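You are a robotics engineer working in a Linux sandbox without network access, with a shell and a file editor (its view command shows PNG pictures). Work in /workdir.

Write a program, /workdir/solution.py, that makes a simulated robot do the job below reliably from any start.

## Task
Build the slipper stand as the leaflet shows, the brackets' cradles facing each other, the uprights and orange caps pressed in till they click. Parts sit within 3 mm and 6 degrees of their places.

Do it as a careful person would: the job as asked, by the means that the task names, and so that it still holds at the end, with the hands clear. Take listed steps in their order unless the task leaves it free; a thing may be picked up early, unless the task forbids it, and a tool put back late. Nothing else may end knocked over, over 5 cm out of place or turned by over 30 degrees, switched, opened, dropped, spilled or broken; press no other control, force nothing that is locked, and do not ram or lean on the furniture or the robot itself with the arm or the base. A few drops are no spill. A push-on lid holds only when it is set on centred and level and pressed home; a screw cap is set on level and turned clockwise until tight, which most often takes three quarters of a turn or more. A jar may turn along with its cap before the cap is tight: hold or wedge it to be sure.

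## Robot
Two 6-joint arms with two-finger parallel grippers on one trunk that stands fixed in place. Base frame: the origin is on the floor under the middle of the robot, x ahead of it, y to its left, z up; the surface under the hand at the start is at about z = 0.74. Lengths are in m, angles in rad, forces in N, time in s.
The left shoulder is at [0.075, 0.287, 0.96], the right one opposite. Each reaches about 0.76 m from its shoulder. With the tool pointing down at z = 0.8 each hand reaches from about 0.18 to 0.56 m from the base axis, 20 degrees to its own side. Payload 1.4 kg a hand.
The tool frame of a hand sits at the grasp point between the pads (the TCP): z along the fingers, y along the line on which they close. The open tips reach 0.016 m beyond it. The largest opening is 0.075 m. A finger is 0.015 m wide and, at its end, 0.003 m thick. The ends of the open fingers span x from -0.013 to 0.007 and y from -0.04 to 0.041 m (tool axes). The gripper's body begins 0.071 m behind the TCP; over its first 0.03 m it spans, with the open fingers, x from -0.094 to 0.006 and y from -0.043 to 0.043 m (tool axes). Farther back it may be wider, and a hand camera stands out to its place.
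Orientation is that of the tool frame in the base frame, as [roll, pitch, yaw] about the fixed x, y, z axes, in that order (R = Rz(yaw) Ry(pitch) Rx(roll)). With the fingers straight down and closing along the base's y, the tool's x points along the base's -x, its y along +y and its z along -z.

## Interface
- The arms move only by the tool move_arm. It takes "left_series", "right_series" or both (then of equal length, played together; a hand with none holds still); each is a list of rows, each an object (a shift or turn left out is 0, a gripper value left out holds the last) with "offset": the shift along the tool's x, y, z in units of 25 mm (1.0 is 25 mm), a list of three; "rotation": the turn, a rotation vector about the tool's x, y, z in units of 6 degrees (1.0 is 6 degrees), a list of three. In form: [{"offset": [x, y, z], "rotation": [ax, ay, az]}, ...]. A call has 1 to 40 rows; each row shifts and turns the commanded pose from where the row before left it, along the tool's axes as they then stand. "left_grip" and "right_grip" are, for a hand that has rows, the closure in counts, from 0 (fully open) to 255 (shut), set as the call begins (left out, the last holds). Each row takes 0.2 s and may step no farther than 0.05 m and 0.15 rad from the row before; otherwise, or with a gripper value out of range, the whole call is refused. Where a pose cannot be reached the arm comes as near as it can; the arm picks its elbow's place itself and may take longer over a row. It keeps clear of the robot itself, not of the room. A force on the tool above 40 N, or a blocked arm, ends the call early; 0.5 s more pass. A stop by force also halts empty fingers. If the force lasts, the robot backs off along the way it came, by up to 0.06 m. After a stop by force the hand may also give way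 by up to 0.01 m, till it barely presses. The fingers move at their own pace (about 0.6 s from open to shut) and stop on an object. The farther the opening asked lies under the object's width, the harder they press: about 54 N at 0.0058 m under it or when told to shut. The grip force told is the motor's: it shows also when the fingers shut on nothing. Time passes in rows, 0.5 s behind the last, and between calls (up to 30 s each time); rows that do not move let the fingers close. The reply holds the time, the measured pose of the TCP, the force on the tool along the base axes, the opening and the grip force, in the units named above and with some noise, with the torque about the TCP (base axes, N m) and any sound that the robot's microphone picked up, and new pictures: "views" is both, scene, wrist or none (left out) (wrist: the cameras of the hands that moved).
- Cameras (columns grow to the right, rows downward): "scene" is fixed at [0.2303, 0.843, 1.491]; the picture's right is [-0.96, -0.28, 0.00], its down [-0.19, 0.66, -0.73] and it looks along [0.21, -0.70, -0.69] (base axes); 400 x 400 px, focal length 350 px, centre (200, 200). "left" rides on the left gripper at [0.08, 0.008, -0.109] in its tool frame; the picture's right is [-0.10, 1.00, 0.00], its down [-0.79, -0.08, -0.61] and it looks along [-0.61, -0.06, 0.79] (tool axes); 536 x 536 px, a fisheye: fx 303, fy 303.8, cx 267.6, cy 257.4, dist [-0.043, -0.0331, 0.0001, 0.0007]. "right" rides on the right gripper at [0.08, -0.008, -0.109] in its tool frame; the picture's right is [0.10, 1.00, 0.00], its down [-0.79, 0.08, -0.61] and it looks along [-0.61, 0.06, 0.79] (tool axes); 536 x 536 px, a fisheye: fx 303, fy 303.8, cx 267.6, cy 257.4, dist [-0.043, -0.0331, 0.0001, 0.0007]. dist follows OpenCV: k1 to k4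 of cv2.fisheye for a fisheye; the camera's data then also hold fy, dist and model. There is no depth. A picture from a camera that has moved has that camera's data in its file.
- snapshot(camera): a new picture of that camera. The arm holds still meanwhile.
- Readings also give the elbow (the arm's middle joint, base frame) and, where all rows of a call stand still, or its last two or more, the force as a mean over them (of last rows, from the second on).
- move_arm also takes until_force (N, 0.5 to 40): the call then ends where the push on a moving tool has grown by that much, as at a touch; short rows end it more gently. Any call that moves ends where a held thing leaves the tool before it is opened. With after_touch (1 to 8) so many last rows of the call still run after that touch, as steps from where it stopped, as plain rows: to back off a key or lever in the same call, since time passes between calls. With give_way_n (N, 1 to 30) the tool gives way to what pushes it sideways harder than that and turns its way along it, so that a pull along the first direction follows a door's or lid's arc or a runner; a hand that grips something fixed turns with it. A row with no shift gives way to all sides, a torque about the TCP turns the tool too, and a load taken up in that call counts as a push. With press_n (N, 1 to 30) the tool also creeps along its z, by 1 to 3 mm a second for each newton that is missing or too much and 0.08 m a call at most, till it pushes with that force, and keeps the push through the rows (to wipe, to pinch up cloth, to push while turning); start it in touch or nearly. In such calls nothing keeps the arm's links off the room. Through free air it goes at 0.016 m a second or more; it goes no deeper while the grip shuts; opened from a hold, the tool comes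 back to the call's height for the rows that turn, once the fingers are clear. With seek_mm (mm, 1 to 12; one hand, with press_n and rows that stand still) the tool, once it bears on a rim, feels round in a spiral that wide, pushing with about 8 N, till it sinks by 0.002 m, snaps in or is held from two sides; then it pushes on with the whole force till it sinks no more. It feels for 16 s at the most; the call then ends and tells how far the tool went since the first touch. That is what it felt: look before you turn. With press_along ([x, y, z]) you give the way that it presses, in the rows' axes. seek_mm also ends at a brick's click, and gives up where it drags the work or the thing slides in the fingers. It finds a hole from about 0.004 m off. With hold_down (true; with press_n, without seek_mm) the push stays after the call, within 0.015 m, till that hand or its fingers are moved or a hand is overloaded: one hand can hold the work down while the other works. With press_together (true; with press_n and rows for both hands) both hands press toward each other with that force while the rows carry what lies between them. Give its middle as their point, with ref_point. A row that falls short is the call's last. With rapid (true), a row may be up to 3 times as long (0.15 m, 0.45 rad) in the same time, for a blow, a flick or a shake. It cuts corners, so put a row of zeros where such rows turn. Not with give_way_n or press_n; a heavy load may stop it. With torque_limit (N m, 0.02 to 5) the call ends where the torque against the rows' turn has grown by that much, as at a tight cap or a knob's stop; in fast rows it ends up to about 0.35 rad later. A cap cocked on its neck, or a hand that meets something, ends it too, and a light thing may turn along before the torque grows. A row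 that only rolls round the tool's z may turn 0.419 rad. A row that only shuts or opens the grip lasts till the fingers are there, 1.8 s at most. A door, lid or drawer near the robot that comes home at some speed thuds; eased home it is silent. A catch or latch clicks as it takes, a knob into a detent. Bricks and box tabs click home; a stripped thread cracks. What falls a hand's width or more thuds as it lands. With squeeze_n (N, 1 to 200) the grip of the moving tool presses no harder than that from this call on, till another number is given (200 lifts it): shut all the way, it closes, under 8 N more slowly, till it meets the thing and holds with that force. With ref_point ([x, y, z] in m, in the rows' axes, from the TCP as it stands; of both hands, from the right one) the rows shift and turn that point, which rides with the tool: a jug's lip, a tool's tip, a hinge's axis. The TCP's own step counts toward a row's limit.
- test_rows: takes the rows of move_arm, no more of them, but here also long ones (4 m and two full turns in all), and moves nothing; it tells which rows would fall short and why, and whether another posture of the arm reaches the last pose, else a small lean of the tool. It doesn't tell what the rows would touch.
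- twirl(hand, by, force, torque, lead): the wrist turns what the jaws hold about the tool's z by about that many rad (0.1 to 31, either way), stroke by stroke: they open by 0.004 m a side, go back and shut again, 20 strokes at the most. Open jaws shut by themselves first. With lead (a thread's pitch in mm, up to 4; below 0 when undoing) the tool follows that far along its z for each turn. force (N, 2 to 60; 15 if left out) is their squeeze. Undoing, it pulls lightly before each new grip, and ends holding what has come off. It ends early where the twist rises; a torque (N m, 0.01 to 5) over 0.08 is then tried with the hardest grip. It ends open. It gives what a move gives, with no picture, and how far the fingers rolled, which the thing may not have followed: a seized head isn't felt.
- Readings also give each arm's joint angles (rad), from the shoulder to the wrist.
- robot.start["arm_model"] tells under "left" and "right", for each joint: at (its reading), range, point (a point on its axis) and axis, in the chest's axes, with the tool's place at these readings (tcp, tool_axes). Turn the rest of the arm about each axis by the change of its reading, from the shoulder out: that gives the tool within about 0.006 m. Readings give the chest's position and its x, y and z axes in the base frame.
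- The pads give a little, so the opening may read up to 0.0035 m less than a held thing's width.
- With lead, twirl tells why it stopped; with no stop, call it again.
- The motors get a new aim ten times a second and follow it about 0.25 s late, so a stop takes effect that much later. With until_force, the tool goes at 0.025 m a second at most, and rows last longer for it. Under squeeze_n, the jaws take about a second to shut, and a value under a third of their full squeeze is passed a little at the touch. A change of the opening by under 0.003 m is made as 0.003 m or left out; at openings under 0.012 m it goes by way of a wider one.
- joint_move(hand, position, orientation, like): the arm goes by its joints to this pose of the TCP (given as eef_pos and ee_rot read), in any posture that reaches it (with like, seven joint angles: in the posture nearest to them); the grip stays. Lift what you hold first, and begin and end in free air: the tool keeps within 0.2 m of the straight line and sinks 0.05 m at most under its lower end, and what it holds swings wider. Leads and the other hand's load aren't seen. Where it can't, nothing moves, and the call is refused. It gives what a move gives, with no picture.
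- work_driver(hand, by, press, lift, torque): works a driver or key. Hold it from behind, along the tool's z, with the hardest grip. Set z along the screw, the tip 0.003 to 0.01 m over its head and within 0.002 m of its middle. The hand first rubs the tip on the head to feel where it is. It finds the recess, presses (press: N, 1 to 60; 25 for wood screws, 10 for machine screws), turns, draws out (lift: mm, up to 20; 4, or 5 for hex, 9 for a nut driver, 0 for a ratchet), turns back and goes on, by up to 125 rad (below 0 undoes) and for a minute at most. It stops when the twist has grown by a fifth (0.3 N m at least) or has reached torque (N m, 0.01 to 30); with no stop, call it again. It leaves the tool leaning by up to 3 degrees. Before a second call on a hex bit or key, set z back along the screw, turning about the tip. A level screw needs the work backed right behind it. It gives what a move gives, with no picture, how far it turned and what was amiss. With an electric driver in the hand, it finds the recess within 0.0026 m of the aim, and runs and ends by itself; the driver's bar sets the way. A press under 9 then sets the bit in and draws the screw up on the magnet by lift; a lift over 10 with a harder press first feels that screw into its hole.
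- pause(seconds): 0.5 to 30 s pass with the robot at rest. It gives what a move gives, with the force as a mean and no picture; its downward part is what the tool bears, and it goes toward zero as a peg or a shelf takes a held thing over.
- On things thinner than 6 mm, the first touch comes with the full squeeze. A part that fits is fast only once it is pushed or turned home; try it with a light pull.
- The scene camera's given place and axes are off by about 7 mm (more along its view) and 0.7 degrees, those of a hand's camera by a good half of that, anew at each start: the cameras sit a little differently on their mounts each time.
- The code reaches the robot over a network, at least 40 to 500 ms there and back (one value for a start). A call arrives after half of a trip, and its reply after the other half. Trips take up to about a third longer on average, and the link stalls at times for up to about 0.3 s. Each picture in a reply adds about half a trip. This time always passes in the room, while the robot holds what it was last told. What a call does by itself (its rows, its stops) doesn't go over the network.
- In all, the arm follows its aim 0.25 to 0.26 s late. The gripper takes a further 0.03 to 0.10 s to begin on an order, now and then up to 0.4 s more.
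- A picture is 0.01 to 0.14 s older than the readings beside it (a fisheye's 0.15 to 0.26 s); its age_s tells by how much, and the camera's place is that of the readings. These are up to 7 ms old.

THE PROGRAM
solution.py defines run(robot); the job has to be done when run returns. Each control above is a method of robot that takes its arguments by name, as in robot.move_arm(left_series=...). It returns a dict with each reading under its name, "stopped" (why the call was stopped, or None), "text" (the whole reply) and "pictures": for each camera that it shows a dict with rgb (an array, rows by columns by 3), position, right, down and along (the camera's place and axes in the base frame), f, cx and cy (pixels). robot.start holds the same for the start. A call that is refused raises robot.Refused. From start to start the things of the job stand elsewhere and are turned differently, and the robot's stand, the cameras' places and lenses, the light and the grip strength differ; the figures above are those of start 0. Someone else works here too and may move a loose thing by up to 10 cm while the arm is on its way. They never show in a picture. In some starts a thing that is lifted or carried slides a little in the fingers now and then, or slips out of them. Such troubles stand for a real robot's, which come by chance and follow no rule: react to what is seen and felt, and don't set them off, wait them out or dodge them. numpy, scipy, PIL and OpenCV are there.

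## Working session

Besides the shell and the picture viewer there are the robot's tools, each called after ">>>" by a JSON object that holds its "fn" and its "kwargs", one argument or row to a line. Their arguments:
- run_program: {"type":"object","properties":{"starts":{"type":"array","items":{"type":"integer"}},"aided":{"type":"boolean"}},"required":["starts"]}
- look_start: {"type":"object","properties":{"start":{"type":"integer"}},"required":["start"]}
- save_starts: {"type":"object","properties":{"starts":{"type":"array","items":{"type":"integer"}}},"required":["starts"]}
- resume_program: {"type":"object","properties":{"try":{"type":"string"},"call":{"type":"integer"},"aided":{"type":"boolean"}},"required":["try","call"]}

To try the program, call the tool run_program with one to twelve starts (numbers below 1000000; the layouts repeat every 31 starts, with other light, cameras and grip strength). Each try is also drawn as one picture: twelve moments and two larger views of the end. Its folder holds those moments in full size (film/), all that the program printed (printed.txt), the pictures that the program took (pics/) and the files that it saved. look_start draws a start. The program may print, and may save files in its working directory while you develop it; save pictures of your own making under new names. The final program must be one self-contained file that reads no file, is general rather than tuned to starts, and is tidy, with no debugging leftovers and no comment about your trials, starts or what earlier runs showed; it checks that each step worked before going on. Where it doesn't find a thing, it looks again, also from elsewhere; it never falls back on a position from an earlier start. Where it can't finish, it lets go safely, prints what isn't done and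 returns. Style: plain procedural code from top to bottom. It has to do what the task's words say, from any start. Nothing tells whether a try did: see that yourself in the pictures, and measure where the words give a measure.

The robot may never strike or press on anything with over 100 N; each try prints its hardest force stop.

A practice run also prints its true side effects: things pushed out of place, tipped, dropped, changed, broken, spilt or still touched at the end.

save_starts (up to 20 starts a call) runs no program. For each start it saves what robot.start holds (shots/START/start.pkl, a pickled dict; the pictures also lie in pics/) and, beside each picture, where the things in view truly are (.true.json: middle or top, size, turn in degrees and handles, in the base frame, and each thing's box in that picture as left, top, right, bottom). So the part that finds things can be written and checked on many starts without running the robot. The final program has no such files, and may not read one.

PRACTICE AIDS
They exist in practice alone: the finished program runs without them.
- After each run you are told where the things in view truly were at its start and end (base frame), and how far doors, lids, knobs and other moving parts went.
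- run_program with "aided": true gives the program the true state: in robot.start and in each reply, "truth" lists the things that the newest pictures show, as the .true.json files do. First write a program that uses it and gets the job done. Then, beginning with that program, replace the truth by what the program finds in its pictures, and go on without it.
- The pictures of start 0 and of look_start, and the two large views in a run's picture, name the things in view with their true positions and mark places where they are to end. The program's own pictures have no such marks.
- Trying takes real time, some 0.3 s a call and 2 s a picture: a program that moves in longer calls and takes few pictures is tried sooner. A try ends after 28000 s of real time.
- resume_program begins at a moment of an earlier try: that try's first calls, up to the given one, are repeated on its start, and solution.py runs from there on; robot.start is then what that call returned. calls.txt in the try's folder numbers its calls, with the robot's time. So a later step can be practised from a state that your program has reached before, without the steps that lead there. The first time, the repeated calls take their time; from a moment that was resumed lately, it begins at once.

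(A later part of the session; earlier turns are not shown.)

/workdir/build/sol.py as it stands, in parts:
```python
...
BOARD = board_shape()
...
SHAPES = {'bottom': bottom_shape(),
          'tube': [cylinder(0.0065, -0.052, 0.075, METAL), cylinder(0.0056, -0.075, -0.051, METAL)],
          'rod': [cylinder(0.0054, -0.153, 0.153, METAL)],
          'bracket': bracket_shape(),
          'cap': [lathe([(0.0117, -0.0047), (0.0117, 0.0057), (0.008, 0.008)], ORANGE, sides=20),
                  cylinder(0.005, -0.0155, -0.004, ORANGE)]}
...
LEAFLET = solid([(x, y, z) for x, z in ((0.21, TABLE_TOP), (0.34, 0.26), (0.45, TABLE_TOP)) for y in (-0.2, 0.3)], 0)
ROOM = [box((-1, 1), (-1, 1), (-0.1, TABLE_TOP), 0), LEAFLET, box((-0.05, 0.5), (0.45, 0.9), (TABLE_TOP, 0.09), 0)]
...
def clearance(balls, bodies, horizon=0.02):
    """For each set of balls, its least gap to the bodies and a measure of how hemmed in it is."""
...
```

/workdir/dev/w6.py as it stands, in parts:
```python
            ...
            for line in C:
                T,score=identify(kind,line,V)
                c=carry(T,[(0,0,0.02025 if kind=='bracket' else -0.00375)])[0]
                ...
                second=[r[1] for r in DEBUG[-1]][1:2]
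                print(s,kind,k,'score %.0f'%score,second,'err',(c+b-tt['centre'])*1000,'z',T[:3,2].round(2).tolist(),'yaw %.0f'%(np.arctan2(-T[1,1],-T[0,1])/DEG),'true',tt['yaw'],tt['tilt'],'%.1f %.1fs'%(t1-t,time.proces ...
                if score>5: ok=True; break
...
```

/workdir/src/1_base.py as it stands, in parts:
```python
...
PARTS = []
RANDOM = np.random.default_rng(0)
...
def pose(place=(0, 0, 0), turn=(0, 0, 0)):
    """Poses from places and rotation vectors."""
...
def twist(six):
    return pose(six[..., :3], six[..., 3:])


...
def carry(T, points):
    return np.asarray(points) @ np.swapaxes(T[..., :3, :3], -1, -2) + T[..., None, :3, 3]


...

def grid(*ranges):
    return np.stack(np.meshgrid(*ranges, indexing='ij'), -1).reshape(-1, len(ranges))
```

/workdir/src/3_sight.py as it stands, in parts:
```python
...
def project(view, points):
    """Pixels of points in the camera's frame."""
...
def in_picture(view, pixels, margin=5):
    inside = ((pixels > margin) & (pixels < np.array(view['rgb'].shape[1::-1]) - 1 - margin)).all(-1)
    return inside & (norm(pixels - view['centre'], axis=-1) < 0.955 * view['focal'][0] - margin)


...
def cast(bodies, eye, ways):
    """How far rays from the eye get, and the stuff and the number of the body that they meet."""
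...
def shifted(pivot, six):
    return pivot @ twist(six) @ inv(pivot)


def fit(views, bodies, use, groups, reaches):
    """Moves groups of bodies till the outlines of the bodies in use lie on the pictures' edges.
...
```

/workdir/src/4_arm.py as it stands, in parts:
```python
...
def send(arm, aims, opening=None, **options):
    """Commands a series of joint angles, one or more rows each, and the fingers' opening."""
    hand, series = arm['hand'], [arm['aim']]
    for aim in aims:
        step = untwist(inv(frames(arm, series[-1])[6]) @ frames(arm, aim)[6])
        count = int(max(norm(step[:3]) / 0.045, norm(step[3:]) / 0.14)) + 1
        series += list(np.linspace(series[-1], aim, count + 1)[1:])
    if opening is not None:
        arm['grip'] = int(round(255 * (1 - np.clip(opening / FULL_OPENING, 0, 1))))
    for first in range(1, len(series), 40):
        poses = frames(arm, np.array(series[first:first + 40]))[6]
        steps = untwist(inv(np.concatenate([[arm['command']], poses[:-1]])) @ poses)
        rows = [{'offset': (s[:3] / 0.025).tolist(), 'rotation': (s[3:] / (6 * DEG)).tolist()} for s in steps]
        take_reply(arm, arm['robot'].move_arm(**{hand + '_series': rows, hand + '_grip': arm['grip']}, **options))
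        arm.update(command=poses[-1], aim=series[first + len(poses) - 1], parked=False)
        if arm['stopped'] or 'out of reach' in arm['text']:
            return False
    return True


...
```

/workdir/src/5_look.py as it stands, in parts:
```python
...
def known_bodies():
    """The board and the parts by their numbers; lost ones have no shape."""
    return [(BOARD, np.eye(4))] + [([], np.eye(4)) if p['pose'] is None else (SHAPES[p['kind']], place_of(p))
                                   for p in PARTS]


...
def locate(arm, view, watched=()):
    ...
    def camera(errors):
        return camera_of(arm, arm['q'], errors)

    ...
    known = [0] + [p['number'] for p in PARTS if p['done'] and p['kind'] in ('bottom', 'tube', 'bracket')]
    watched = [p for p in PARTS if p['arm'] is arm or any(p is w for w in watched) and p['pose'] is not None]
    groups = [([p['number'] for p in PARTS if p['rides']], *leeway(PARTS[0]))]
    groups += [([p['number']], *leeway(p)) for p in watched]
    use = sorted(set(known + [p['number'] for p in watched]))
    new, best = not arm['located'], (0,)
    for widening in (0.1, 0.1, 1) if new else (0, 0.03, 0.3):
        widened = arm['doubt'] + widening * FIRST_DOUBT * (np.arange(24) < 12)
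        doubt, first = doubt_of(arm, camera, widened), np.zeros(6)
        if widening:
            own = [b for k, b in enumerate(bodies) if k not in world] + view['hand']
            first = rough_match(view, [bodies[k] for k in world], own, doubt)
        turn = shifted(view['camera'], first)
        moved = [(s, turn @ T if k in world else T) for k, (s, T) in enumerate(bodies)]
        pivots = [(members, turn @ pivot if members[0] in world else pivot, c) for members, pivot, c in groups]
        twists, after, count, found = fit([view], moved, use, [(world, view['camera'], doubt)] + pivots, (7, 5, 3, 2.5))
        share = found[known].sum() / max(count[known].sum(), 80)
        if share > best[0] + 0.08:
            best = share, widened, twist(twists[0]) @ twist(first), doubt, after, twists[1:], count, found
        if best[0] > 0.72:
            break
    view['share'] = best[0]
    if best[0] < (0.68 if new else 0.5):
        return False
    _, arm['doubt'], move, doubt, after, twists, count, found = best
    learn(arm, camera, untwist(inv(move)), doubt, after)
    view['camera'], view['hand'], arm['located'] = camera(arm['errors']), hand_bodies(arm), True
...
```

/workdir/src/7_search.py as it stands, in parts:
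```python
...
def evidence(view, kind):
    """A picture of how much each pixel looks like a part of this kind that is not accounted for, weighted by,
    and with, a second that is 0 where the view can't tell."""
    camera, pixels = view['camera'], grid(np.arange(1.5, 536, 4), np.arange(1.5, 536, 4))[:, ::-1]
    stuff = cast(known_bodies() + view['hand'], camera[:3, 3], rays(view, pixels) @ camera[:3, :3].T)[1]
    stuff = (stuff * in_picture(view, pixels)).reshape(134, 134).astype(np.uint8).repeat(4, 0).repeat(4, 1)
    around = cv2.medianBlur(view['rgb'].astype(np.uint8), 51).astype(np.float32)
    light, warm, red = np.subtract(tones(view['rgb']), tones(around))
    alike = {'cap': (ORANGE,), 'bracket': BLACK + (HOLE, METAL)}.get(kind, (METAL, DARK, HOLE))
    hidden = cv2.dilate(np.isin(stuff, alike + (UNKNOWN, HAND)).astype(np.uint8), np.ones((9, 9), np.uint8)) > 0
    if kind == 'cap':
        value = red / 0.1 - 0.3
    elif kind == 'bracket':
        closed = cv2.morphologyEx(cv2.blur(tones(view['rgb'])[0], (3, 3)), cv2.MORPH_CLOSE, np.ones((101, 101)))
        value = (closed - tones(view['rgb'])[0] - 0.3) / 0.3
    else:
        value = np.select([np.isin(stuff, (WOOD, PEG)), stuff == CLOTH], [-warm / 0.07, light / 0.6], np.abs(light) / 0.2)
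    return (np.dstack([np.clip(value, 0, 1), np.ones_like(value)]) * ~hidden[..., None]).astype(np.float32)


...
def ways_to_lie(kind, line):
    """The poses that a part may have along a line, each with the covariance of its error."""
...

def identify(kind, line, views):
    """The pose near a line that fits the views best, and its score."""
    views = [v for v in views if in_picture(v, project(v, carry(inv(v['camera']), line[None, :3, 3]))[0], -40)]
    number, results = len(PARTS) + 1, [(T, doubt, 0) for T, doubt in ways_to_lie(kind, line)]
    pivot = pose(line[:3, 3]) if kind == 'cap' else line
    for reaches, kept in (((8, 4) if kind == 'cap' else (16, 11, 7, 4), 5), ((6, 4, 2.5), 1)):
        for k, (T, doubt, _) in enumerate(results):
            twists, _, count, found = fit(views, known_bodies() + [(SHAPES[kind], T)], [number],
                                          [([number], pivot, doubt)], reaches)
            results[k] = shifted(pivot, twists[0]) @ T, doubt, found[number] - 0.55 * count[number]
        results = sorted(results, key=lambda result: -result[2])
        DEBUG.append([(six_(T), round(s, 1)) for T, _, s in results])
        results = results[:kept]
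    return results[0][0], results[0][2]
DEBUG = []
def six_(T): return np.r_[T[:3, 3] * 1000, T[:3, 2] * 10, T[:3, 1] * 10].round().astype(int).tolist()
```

View /workdir/v/a.png

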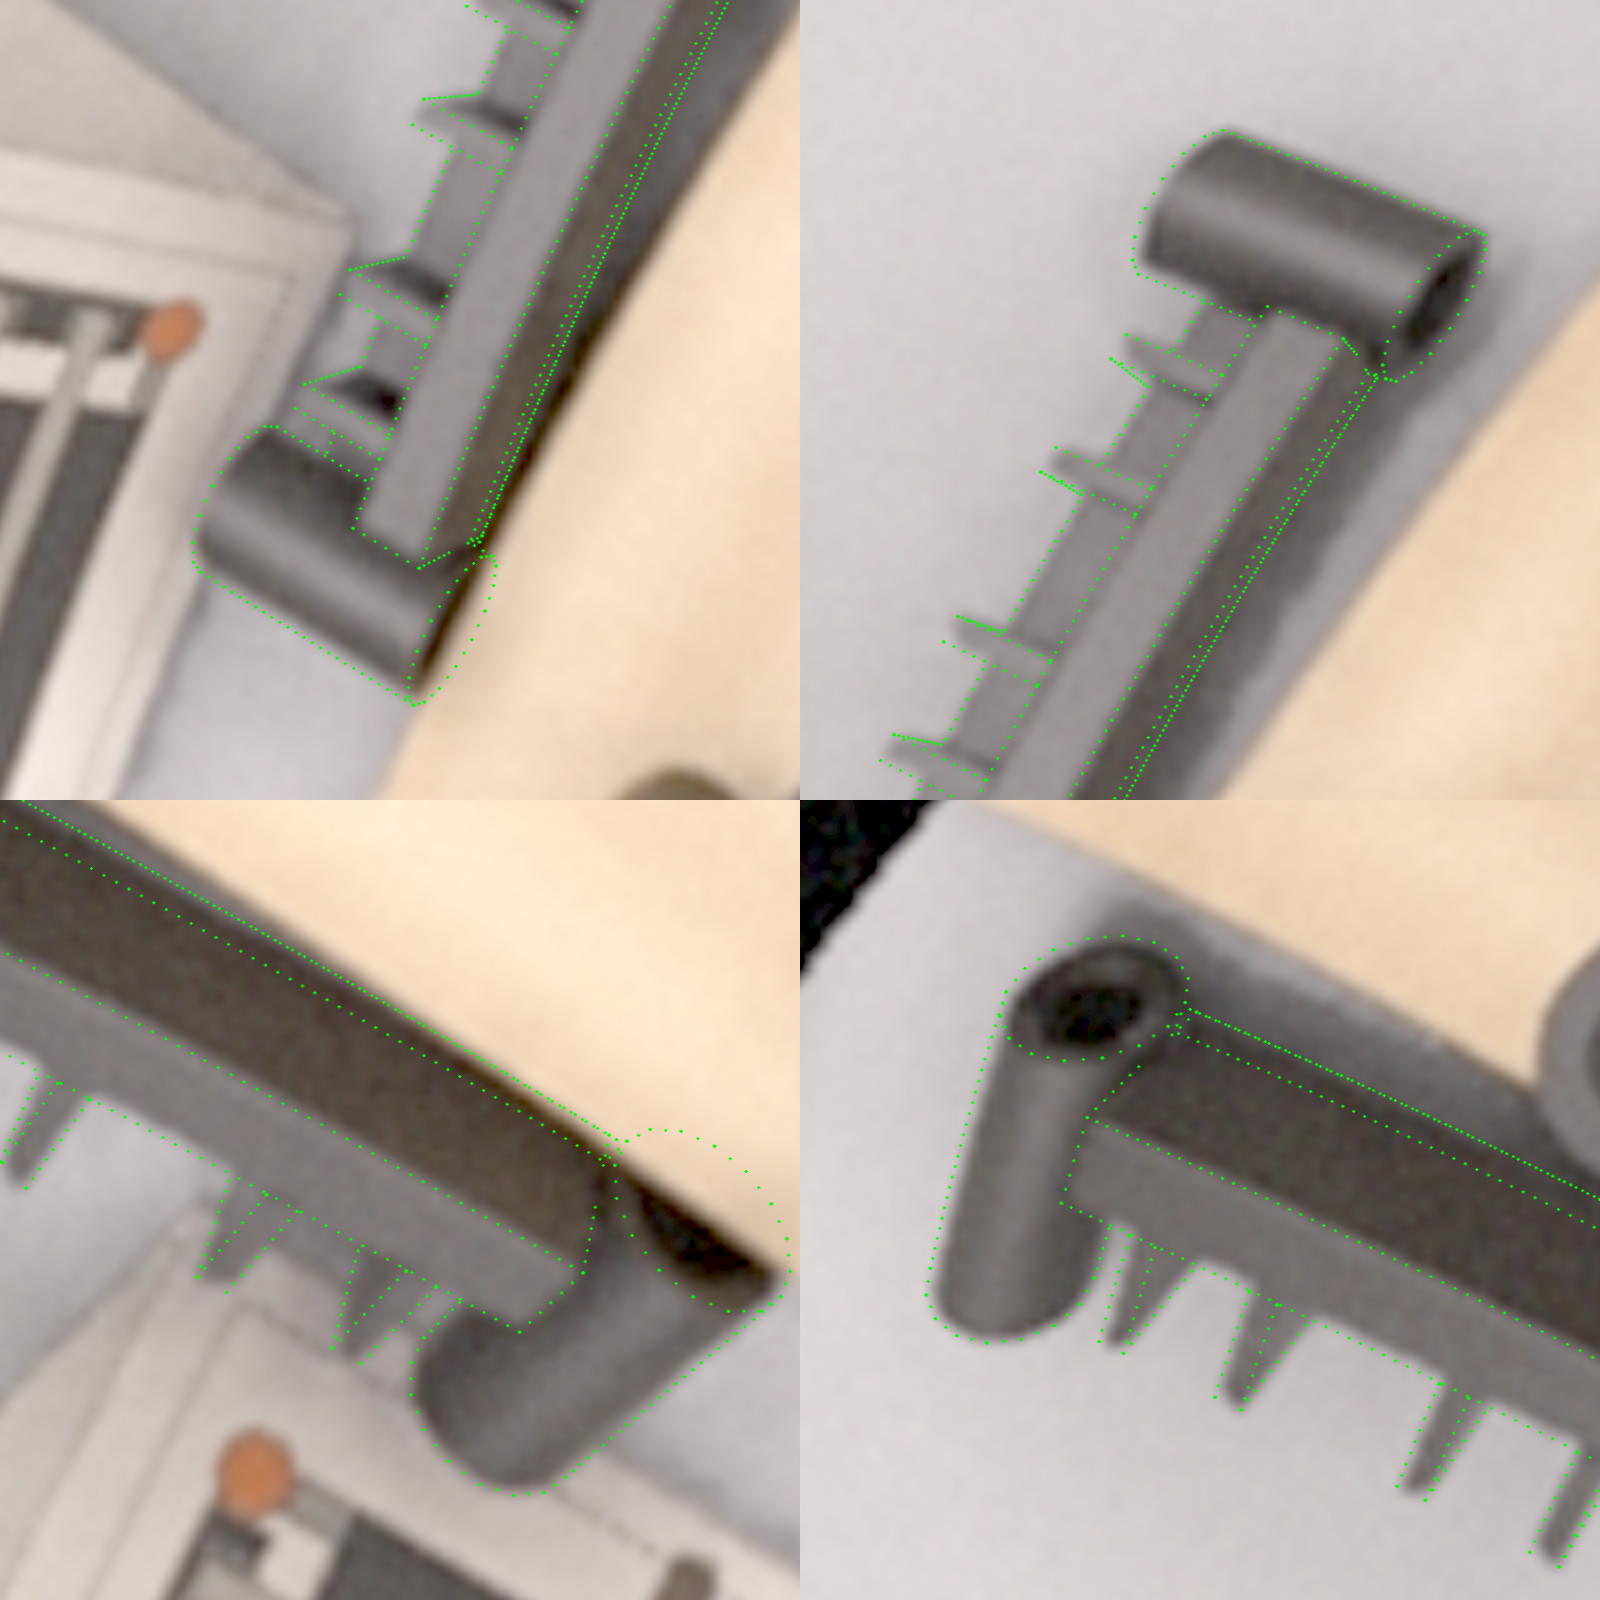

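```bash
cd /workdir && python - <<'EOF'
s=open('src/7_search.py').read()
a=s.index('def identify('); b=s.index('DEBUG = []')
s=s[:a]+'''def tried(kind, T, doubt, pivot, views, reaches):
    """Fits a part to the views. Returns a score that counts outlines found and missed, and the pose."""
    bodies, number = known_bodies(), len(PARTS) + 1
    twists, _, count, found = fit(views, bodies + [(SHAPES[kind], T)], [number], [([number], pivot, doubt)], reaches)
    T = shifted(pivot, twists[0]) @ T
    corners = carry(T, np.vstack([s['corners'] for s in SHAPES[kind]]))
    sunk = -clearance(np.pad(corners, ((0, 0), (0, 1)))[None], [(BOARD[:1] + ROOM[:1], np.eye(4))])[0][0]
    return found[number] - (0.55 + 100 * max(sunk - 0.002, 0)) * count[number], T


def identify(kind, line, views):
    """The score and the pose of a part near a line that fits the views best."""
    views = [v for v in views if in_picture(v, project(v, carry(inv(v['camera']), line[None, :3, 3]))[0], -40)]
    pivot, results = pose(line[:3, 3]) if kind == 'cap' else line, []
    for T, doubt in ways_to_lie(kind, line):
        best = tried(kind, T, doubt, pivot, views, (8, 4, 3) if kind == 'cap' else (16, 11, 7, 4))
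        for six in RANDOM.multivariate_normal(np.zeros(6), 0.2 * doubt, 0 if kind == 'cap' else 5):
            best = max(best, tried(kind, shifted(pivot, six) @ best[1], doubt, pivot, views, (5, 3)), key=first)
        results.append((*best, doubt))
    results.sort(key=first)
    DEBUG.append([(six_(T), round(s, 1)) for s, T, _ in results[::-1]])
    results = [tried(kind, T, doubt, pivot, views, (4, 3, 2.5)) for _, T, doubt in results[-4:]]
    DEBUG.append(sorted([(six_(T), round(s, 1)) for s, T in results], key=lambda r: -r[1]))
    return max(results, key=first)
'''+s[b:]
s=s.replace("stuff = cast(known_bodies() + view['hand'], camera[:3, 3],","bodies = known_bodies() + view['hand'] + [([LEAFLET], np.eye(4))]\n    stuff = cast(bodies, camera[:3, 3],")
open('src/7_search.py','w').write(s)
s=open('src/1_base.py').read()
s=s.replace('''def grid(''','''def first(row):
    return row[0]


def grid(''')
open('src/1_base.py','w').write(s)
s=open('src/5_look.py').read()
s=s.replace("doubt, first = doubt_of","doubt, rough = doubt_of").replace("first = rough_match","rough = rough_match").replace("shifted(view['camera'], first)","shifted(view['camera'], rough)").replace("@ twist(first)","@ twist(rough)")
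open('src/5_look.py','w').write(s)
s=open('src/3_sight.py').read(); print([l for l in (s+open('src/4_arm.py').read()).split('\n') if 'first' in l])
s=open('src/4_arm.py').read()
s=s.replace("for first in range(1, len(series), 40)","for k in range(1, len(series), 40)").replace("series[first:first + 40]","series[k:k + 40]").replace("series[first + len(poses) - 1]","series[k + len(poses) - 1]")
open('src/4_arm.py','w').write(s)
s=open('dev/w6.py').read()
s=s.replace("T,score=identify","score,T=identify").replace("if score>5","if score>(20 if kind=='bracket' else 5)")
open('dev/w6.py','w').write(s)
EOF
dev/mk.sh; cd dev; export OMP_NUM_THREADS=1; timeout 550 python w6.py 0 14 26 > /tmp/a.txt 2>&1 & timeout 550 python w6.py 2 15 30 12 > /tmp/b.txt 2>&1; wait; cat /tmp/a.txt /tmp/b.txt | sed 's/np.float64//g' | grep -v "cap.*z \[-*0.0, -*0.0, 1.0\] yaw -90 true [-0-9.]* 0 "
```

```text
["    earlier ones. Returns the twists, the first one's new covariance, and for each body how many outline", '    for first in range(1, len(series), 40):', '        poses = frames(arm, np.array(series[first:first + 40]))[6]', '        arm.update(command=poses[-1], aim=series[first + len(poses) - 1], parked=False)']
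1139 solution.py
0 bracket 0 score -44 [(-66.1)] err [-3.5 -0.4 -0.8] z [1.0, 0.03, -0.01] yaw 23 true 5.0 90 0.3 1.8s
0 bracket 0 score 191 [(24.0)] err [ 0.5 -1.4  0.2] z [0.0, -0.01, 1.0] yaw 90 true 90.0 0 0.3 3.6s
0 bracket 1 score -38 [(-72.0)] err [-3.5 -0.4 -0.9] z [1.0, 0.03, 0.02] yaw -179 true 5.0 90 0.3 1.8s
0 bracket 1 score 66 [(-66.0)] err [ 0.7 -0.3 -0.3] z [1.0, 0.07, 0.01] yaw 150 true 5.0 90 0.3 3.5s
0 cap 1 score 15 [(12.3)] err [-0.8 -0.2 -0.1] z [-0.0, 0.0, -1.0] yaw -90 true -152.0 180 0.2 0.5s
0 cap 3 score 10 [(9.2)] err [-1.9 -0.8 -1.6] z [0.82, 0.02, 0.57] yaw -88 true 58.0 180 0.2 0.5s
14 bracket 0 score 166 [(55.6)] err [ 1.1 -1.1 -0.3] z [0.02, -0.0, 1.0] yaw 104 true 104.0 1 0.2 1.8s
14 bracket 1 score 132 [(-3.1)] err [ 0.7  1.2 -0.4] z [0.0, 0.0, 1.0] yaw -90 true -90.0 0 0.2 1.9s
14 cap 2 score 24 [(23.5)] err [-0.1 -1.5 -0.2] z [0.31, 0.95, -0.0] yaw -18 true -11.0 93 0.2 0.5s
14 cap 3 score 14 [(6.8)] err [0.7 2.7 0.8] z [-0.0, 0.0, 1.0] yaw -90 true -82.0 55 0.2 0.4s
26 bracket 0 score 142 [(58.9)] err [ 0.4  1.2 -0.8] z [-0.0, 0.0, 1.0] yaw -90 true -90.0 0 0.2 1.8s
26 bracket 1 score 164 [(50.5)] err [ 1.  -0.7  1.1] z [0.0, -0.02, 1.0] yaw 178 true 178.0 1 0.2 1.9s
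26 cap 2 score 13 [(9.8)] err [-0.1 -1.9 -0.5] z [0.04, 0.82, 0.57] yaw -3 true -164.0 55 0.2 0.5s
2 bracket 0 score 118 [(40.2)] err [ 0.7 -1.2 -0.4] z [-0.0, -0.0, 1.0] yaw 90 true 90.0 0 0.3 1.9s
2 bracket 1 score 44 [(27.2)] err [2.  1.5 3.5] z [-0.06, 0.06, 1.0] yaw 7 true 8.0 14 0.3 1.3s
15 bracket 0 score 157 [(32.2)] err [ 0.4 -1.3 -0.7] z [0.01, -0.01, 1.0] yaw 90 true 90.0 0 0.2 1.7s
15 bracket 1 score 63 [(-131.8)] err [ 1.5 -1.6 -0.8] z [0.05, -1.0, -0.04] yaw 83 true -87.0 90 0.2 1.7s
30 bracket 0 score 140 [(63.5)] err [ 0.5 -0.2  0.3] z [0.01, 0.0, 1.0] yaw -90 true -90.0 0 0.2 1.8s
30 bracket 1 score 137 [(-1.2)] err [-0.  -1.2  0.9] z [0.02, -0.01, 1.0] yaw 84 true 85.0 1 0.2 1.8s
30 cap 3 score 16 [(3.1)] err [ 0.3 -1.5 -0.2] z [-0.77, 0.64, -0.0] yaw 51 true 47.0 93 0.2 0.4s
12 bracket 0 score 160 [(-1.0)] err [-0.8 -0.7  1.2] z [0.0, -0.02, 1.0] yaw -7 true -7.0 1 0.2 1.8s
12 bracket 1 score 73 [(40.3)] err [-0.3  0.1  0.9] z [-0.18, 0.01, 0.98] yaw -13 true -13.0 10 0.2 1.7s
```

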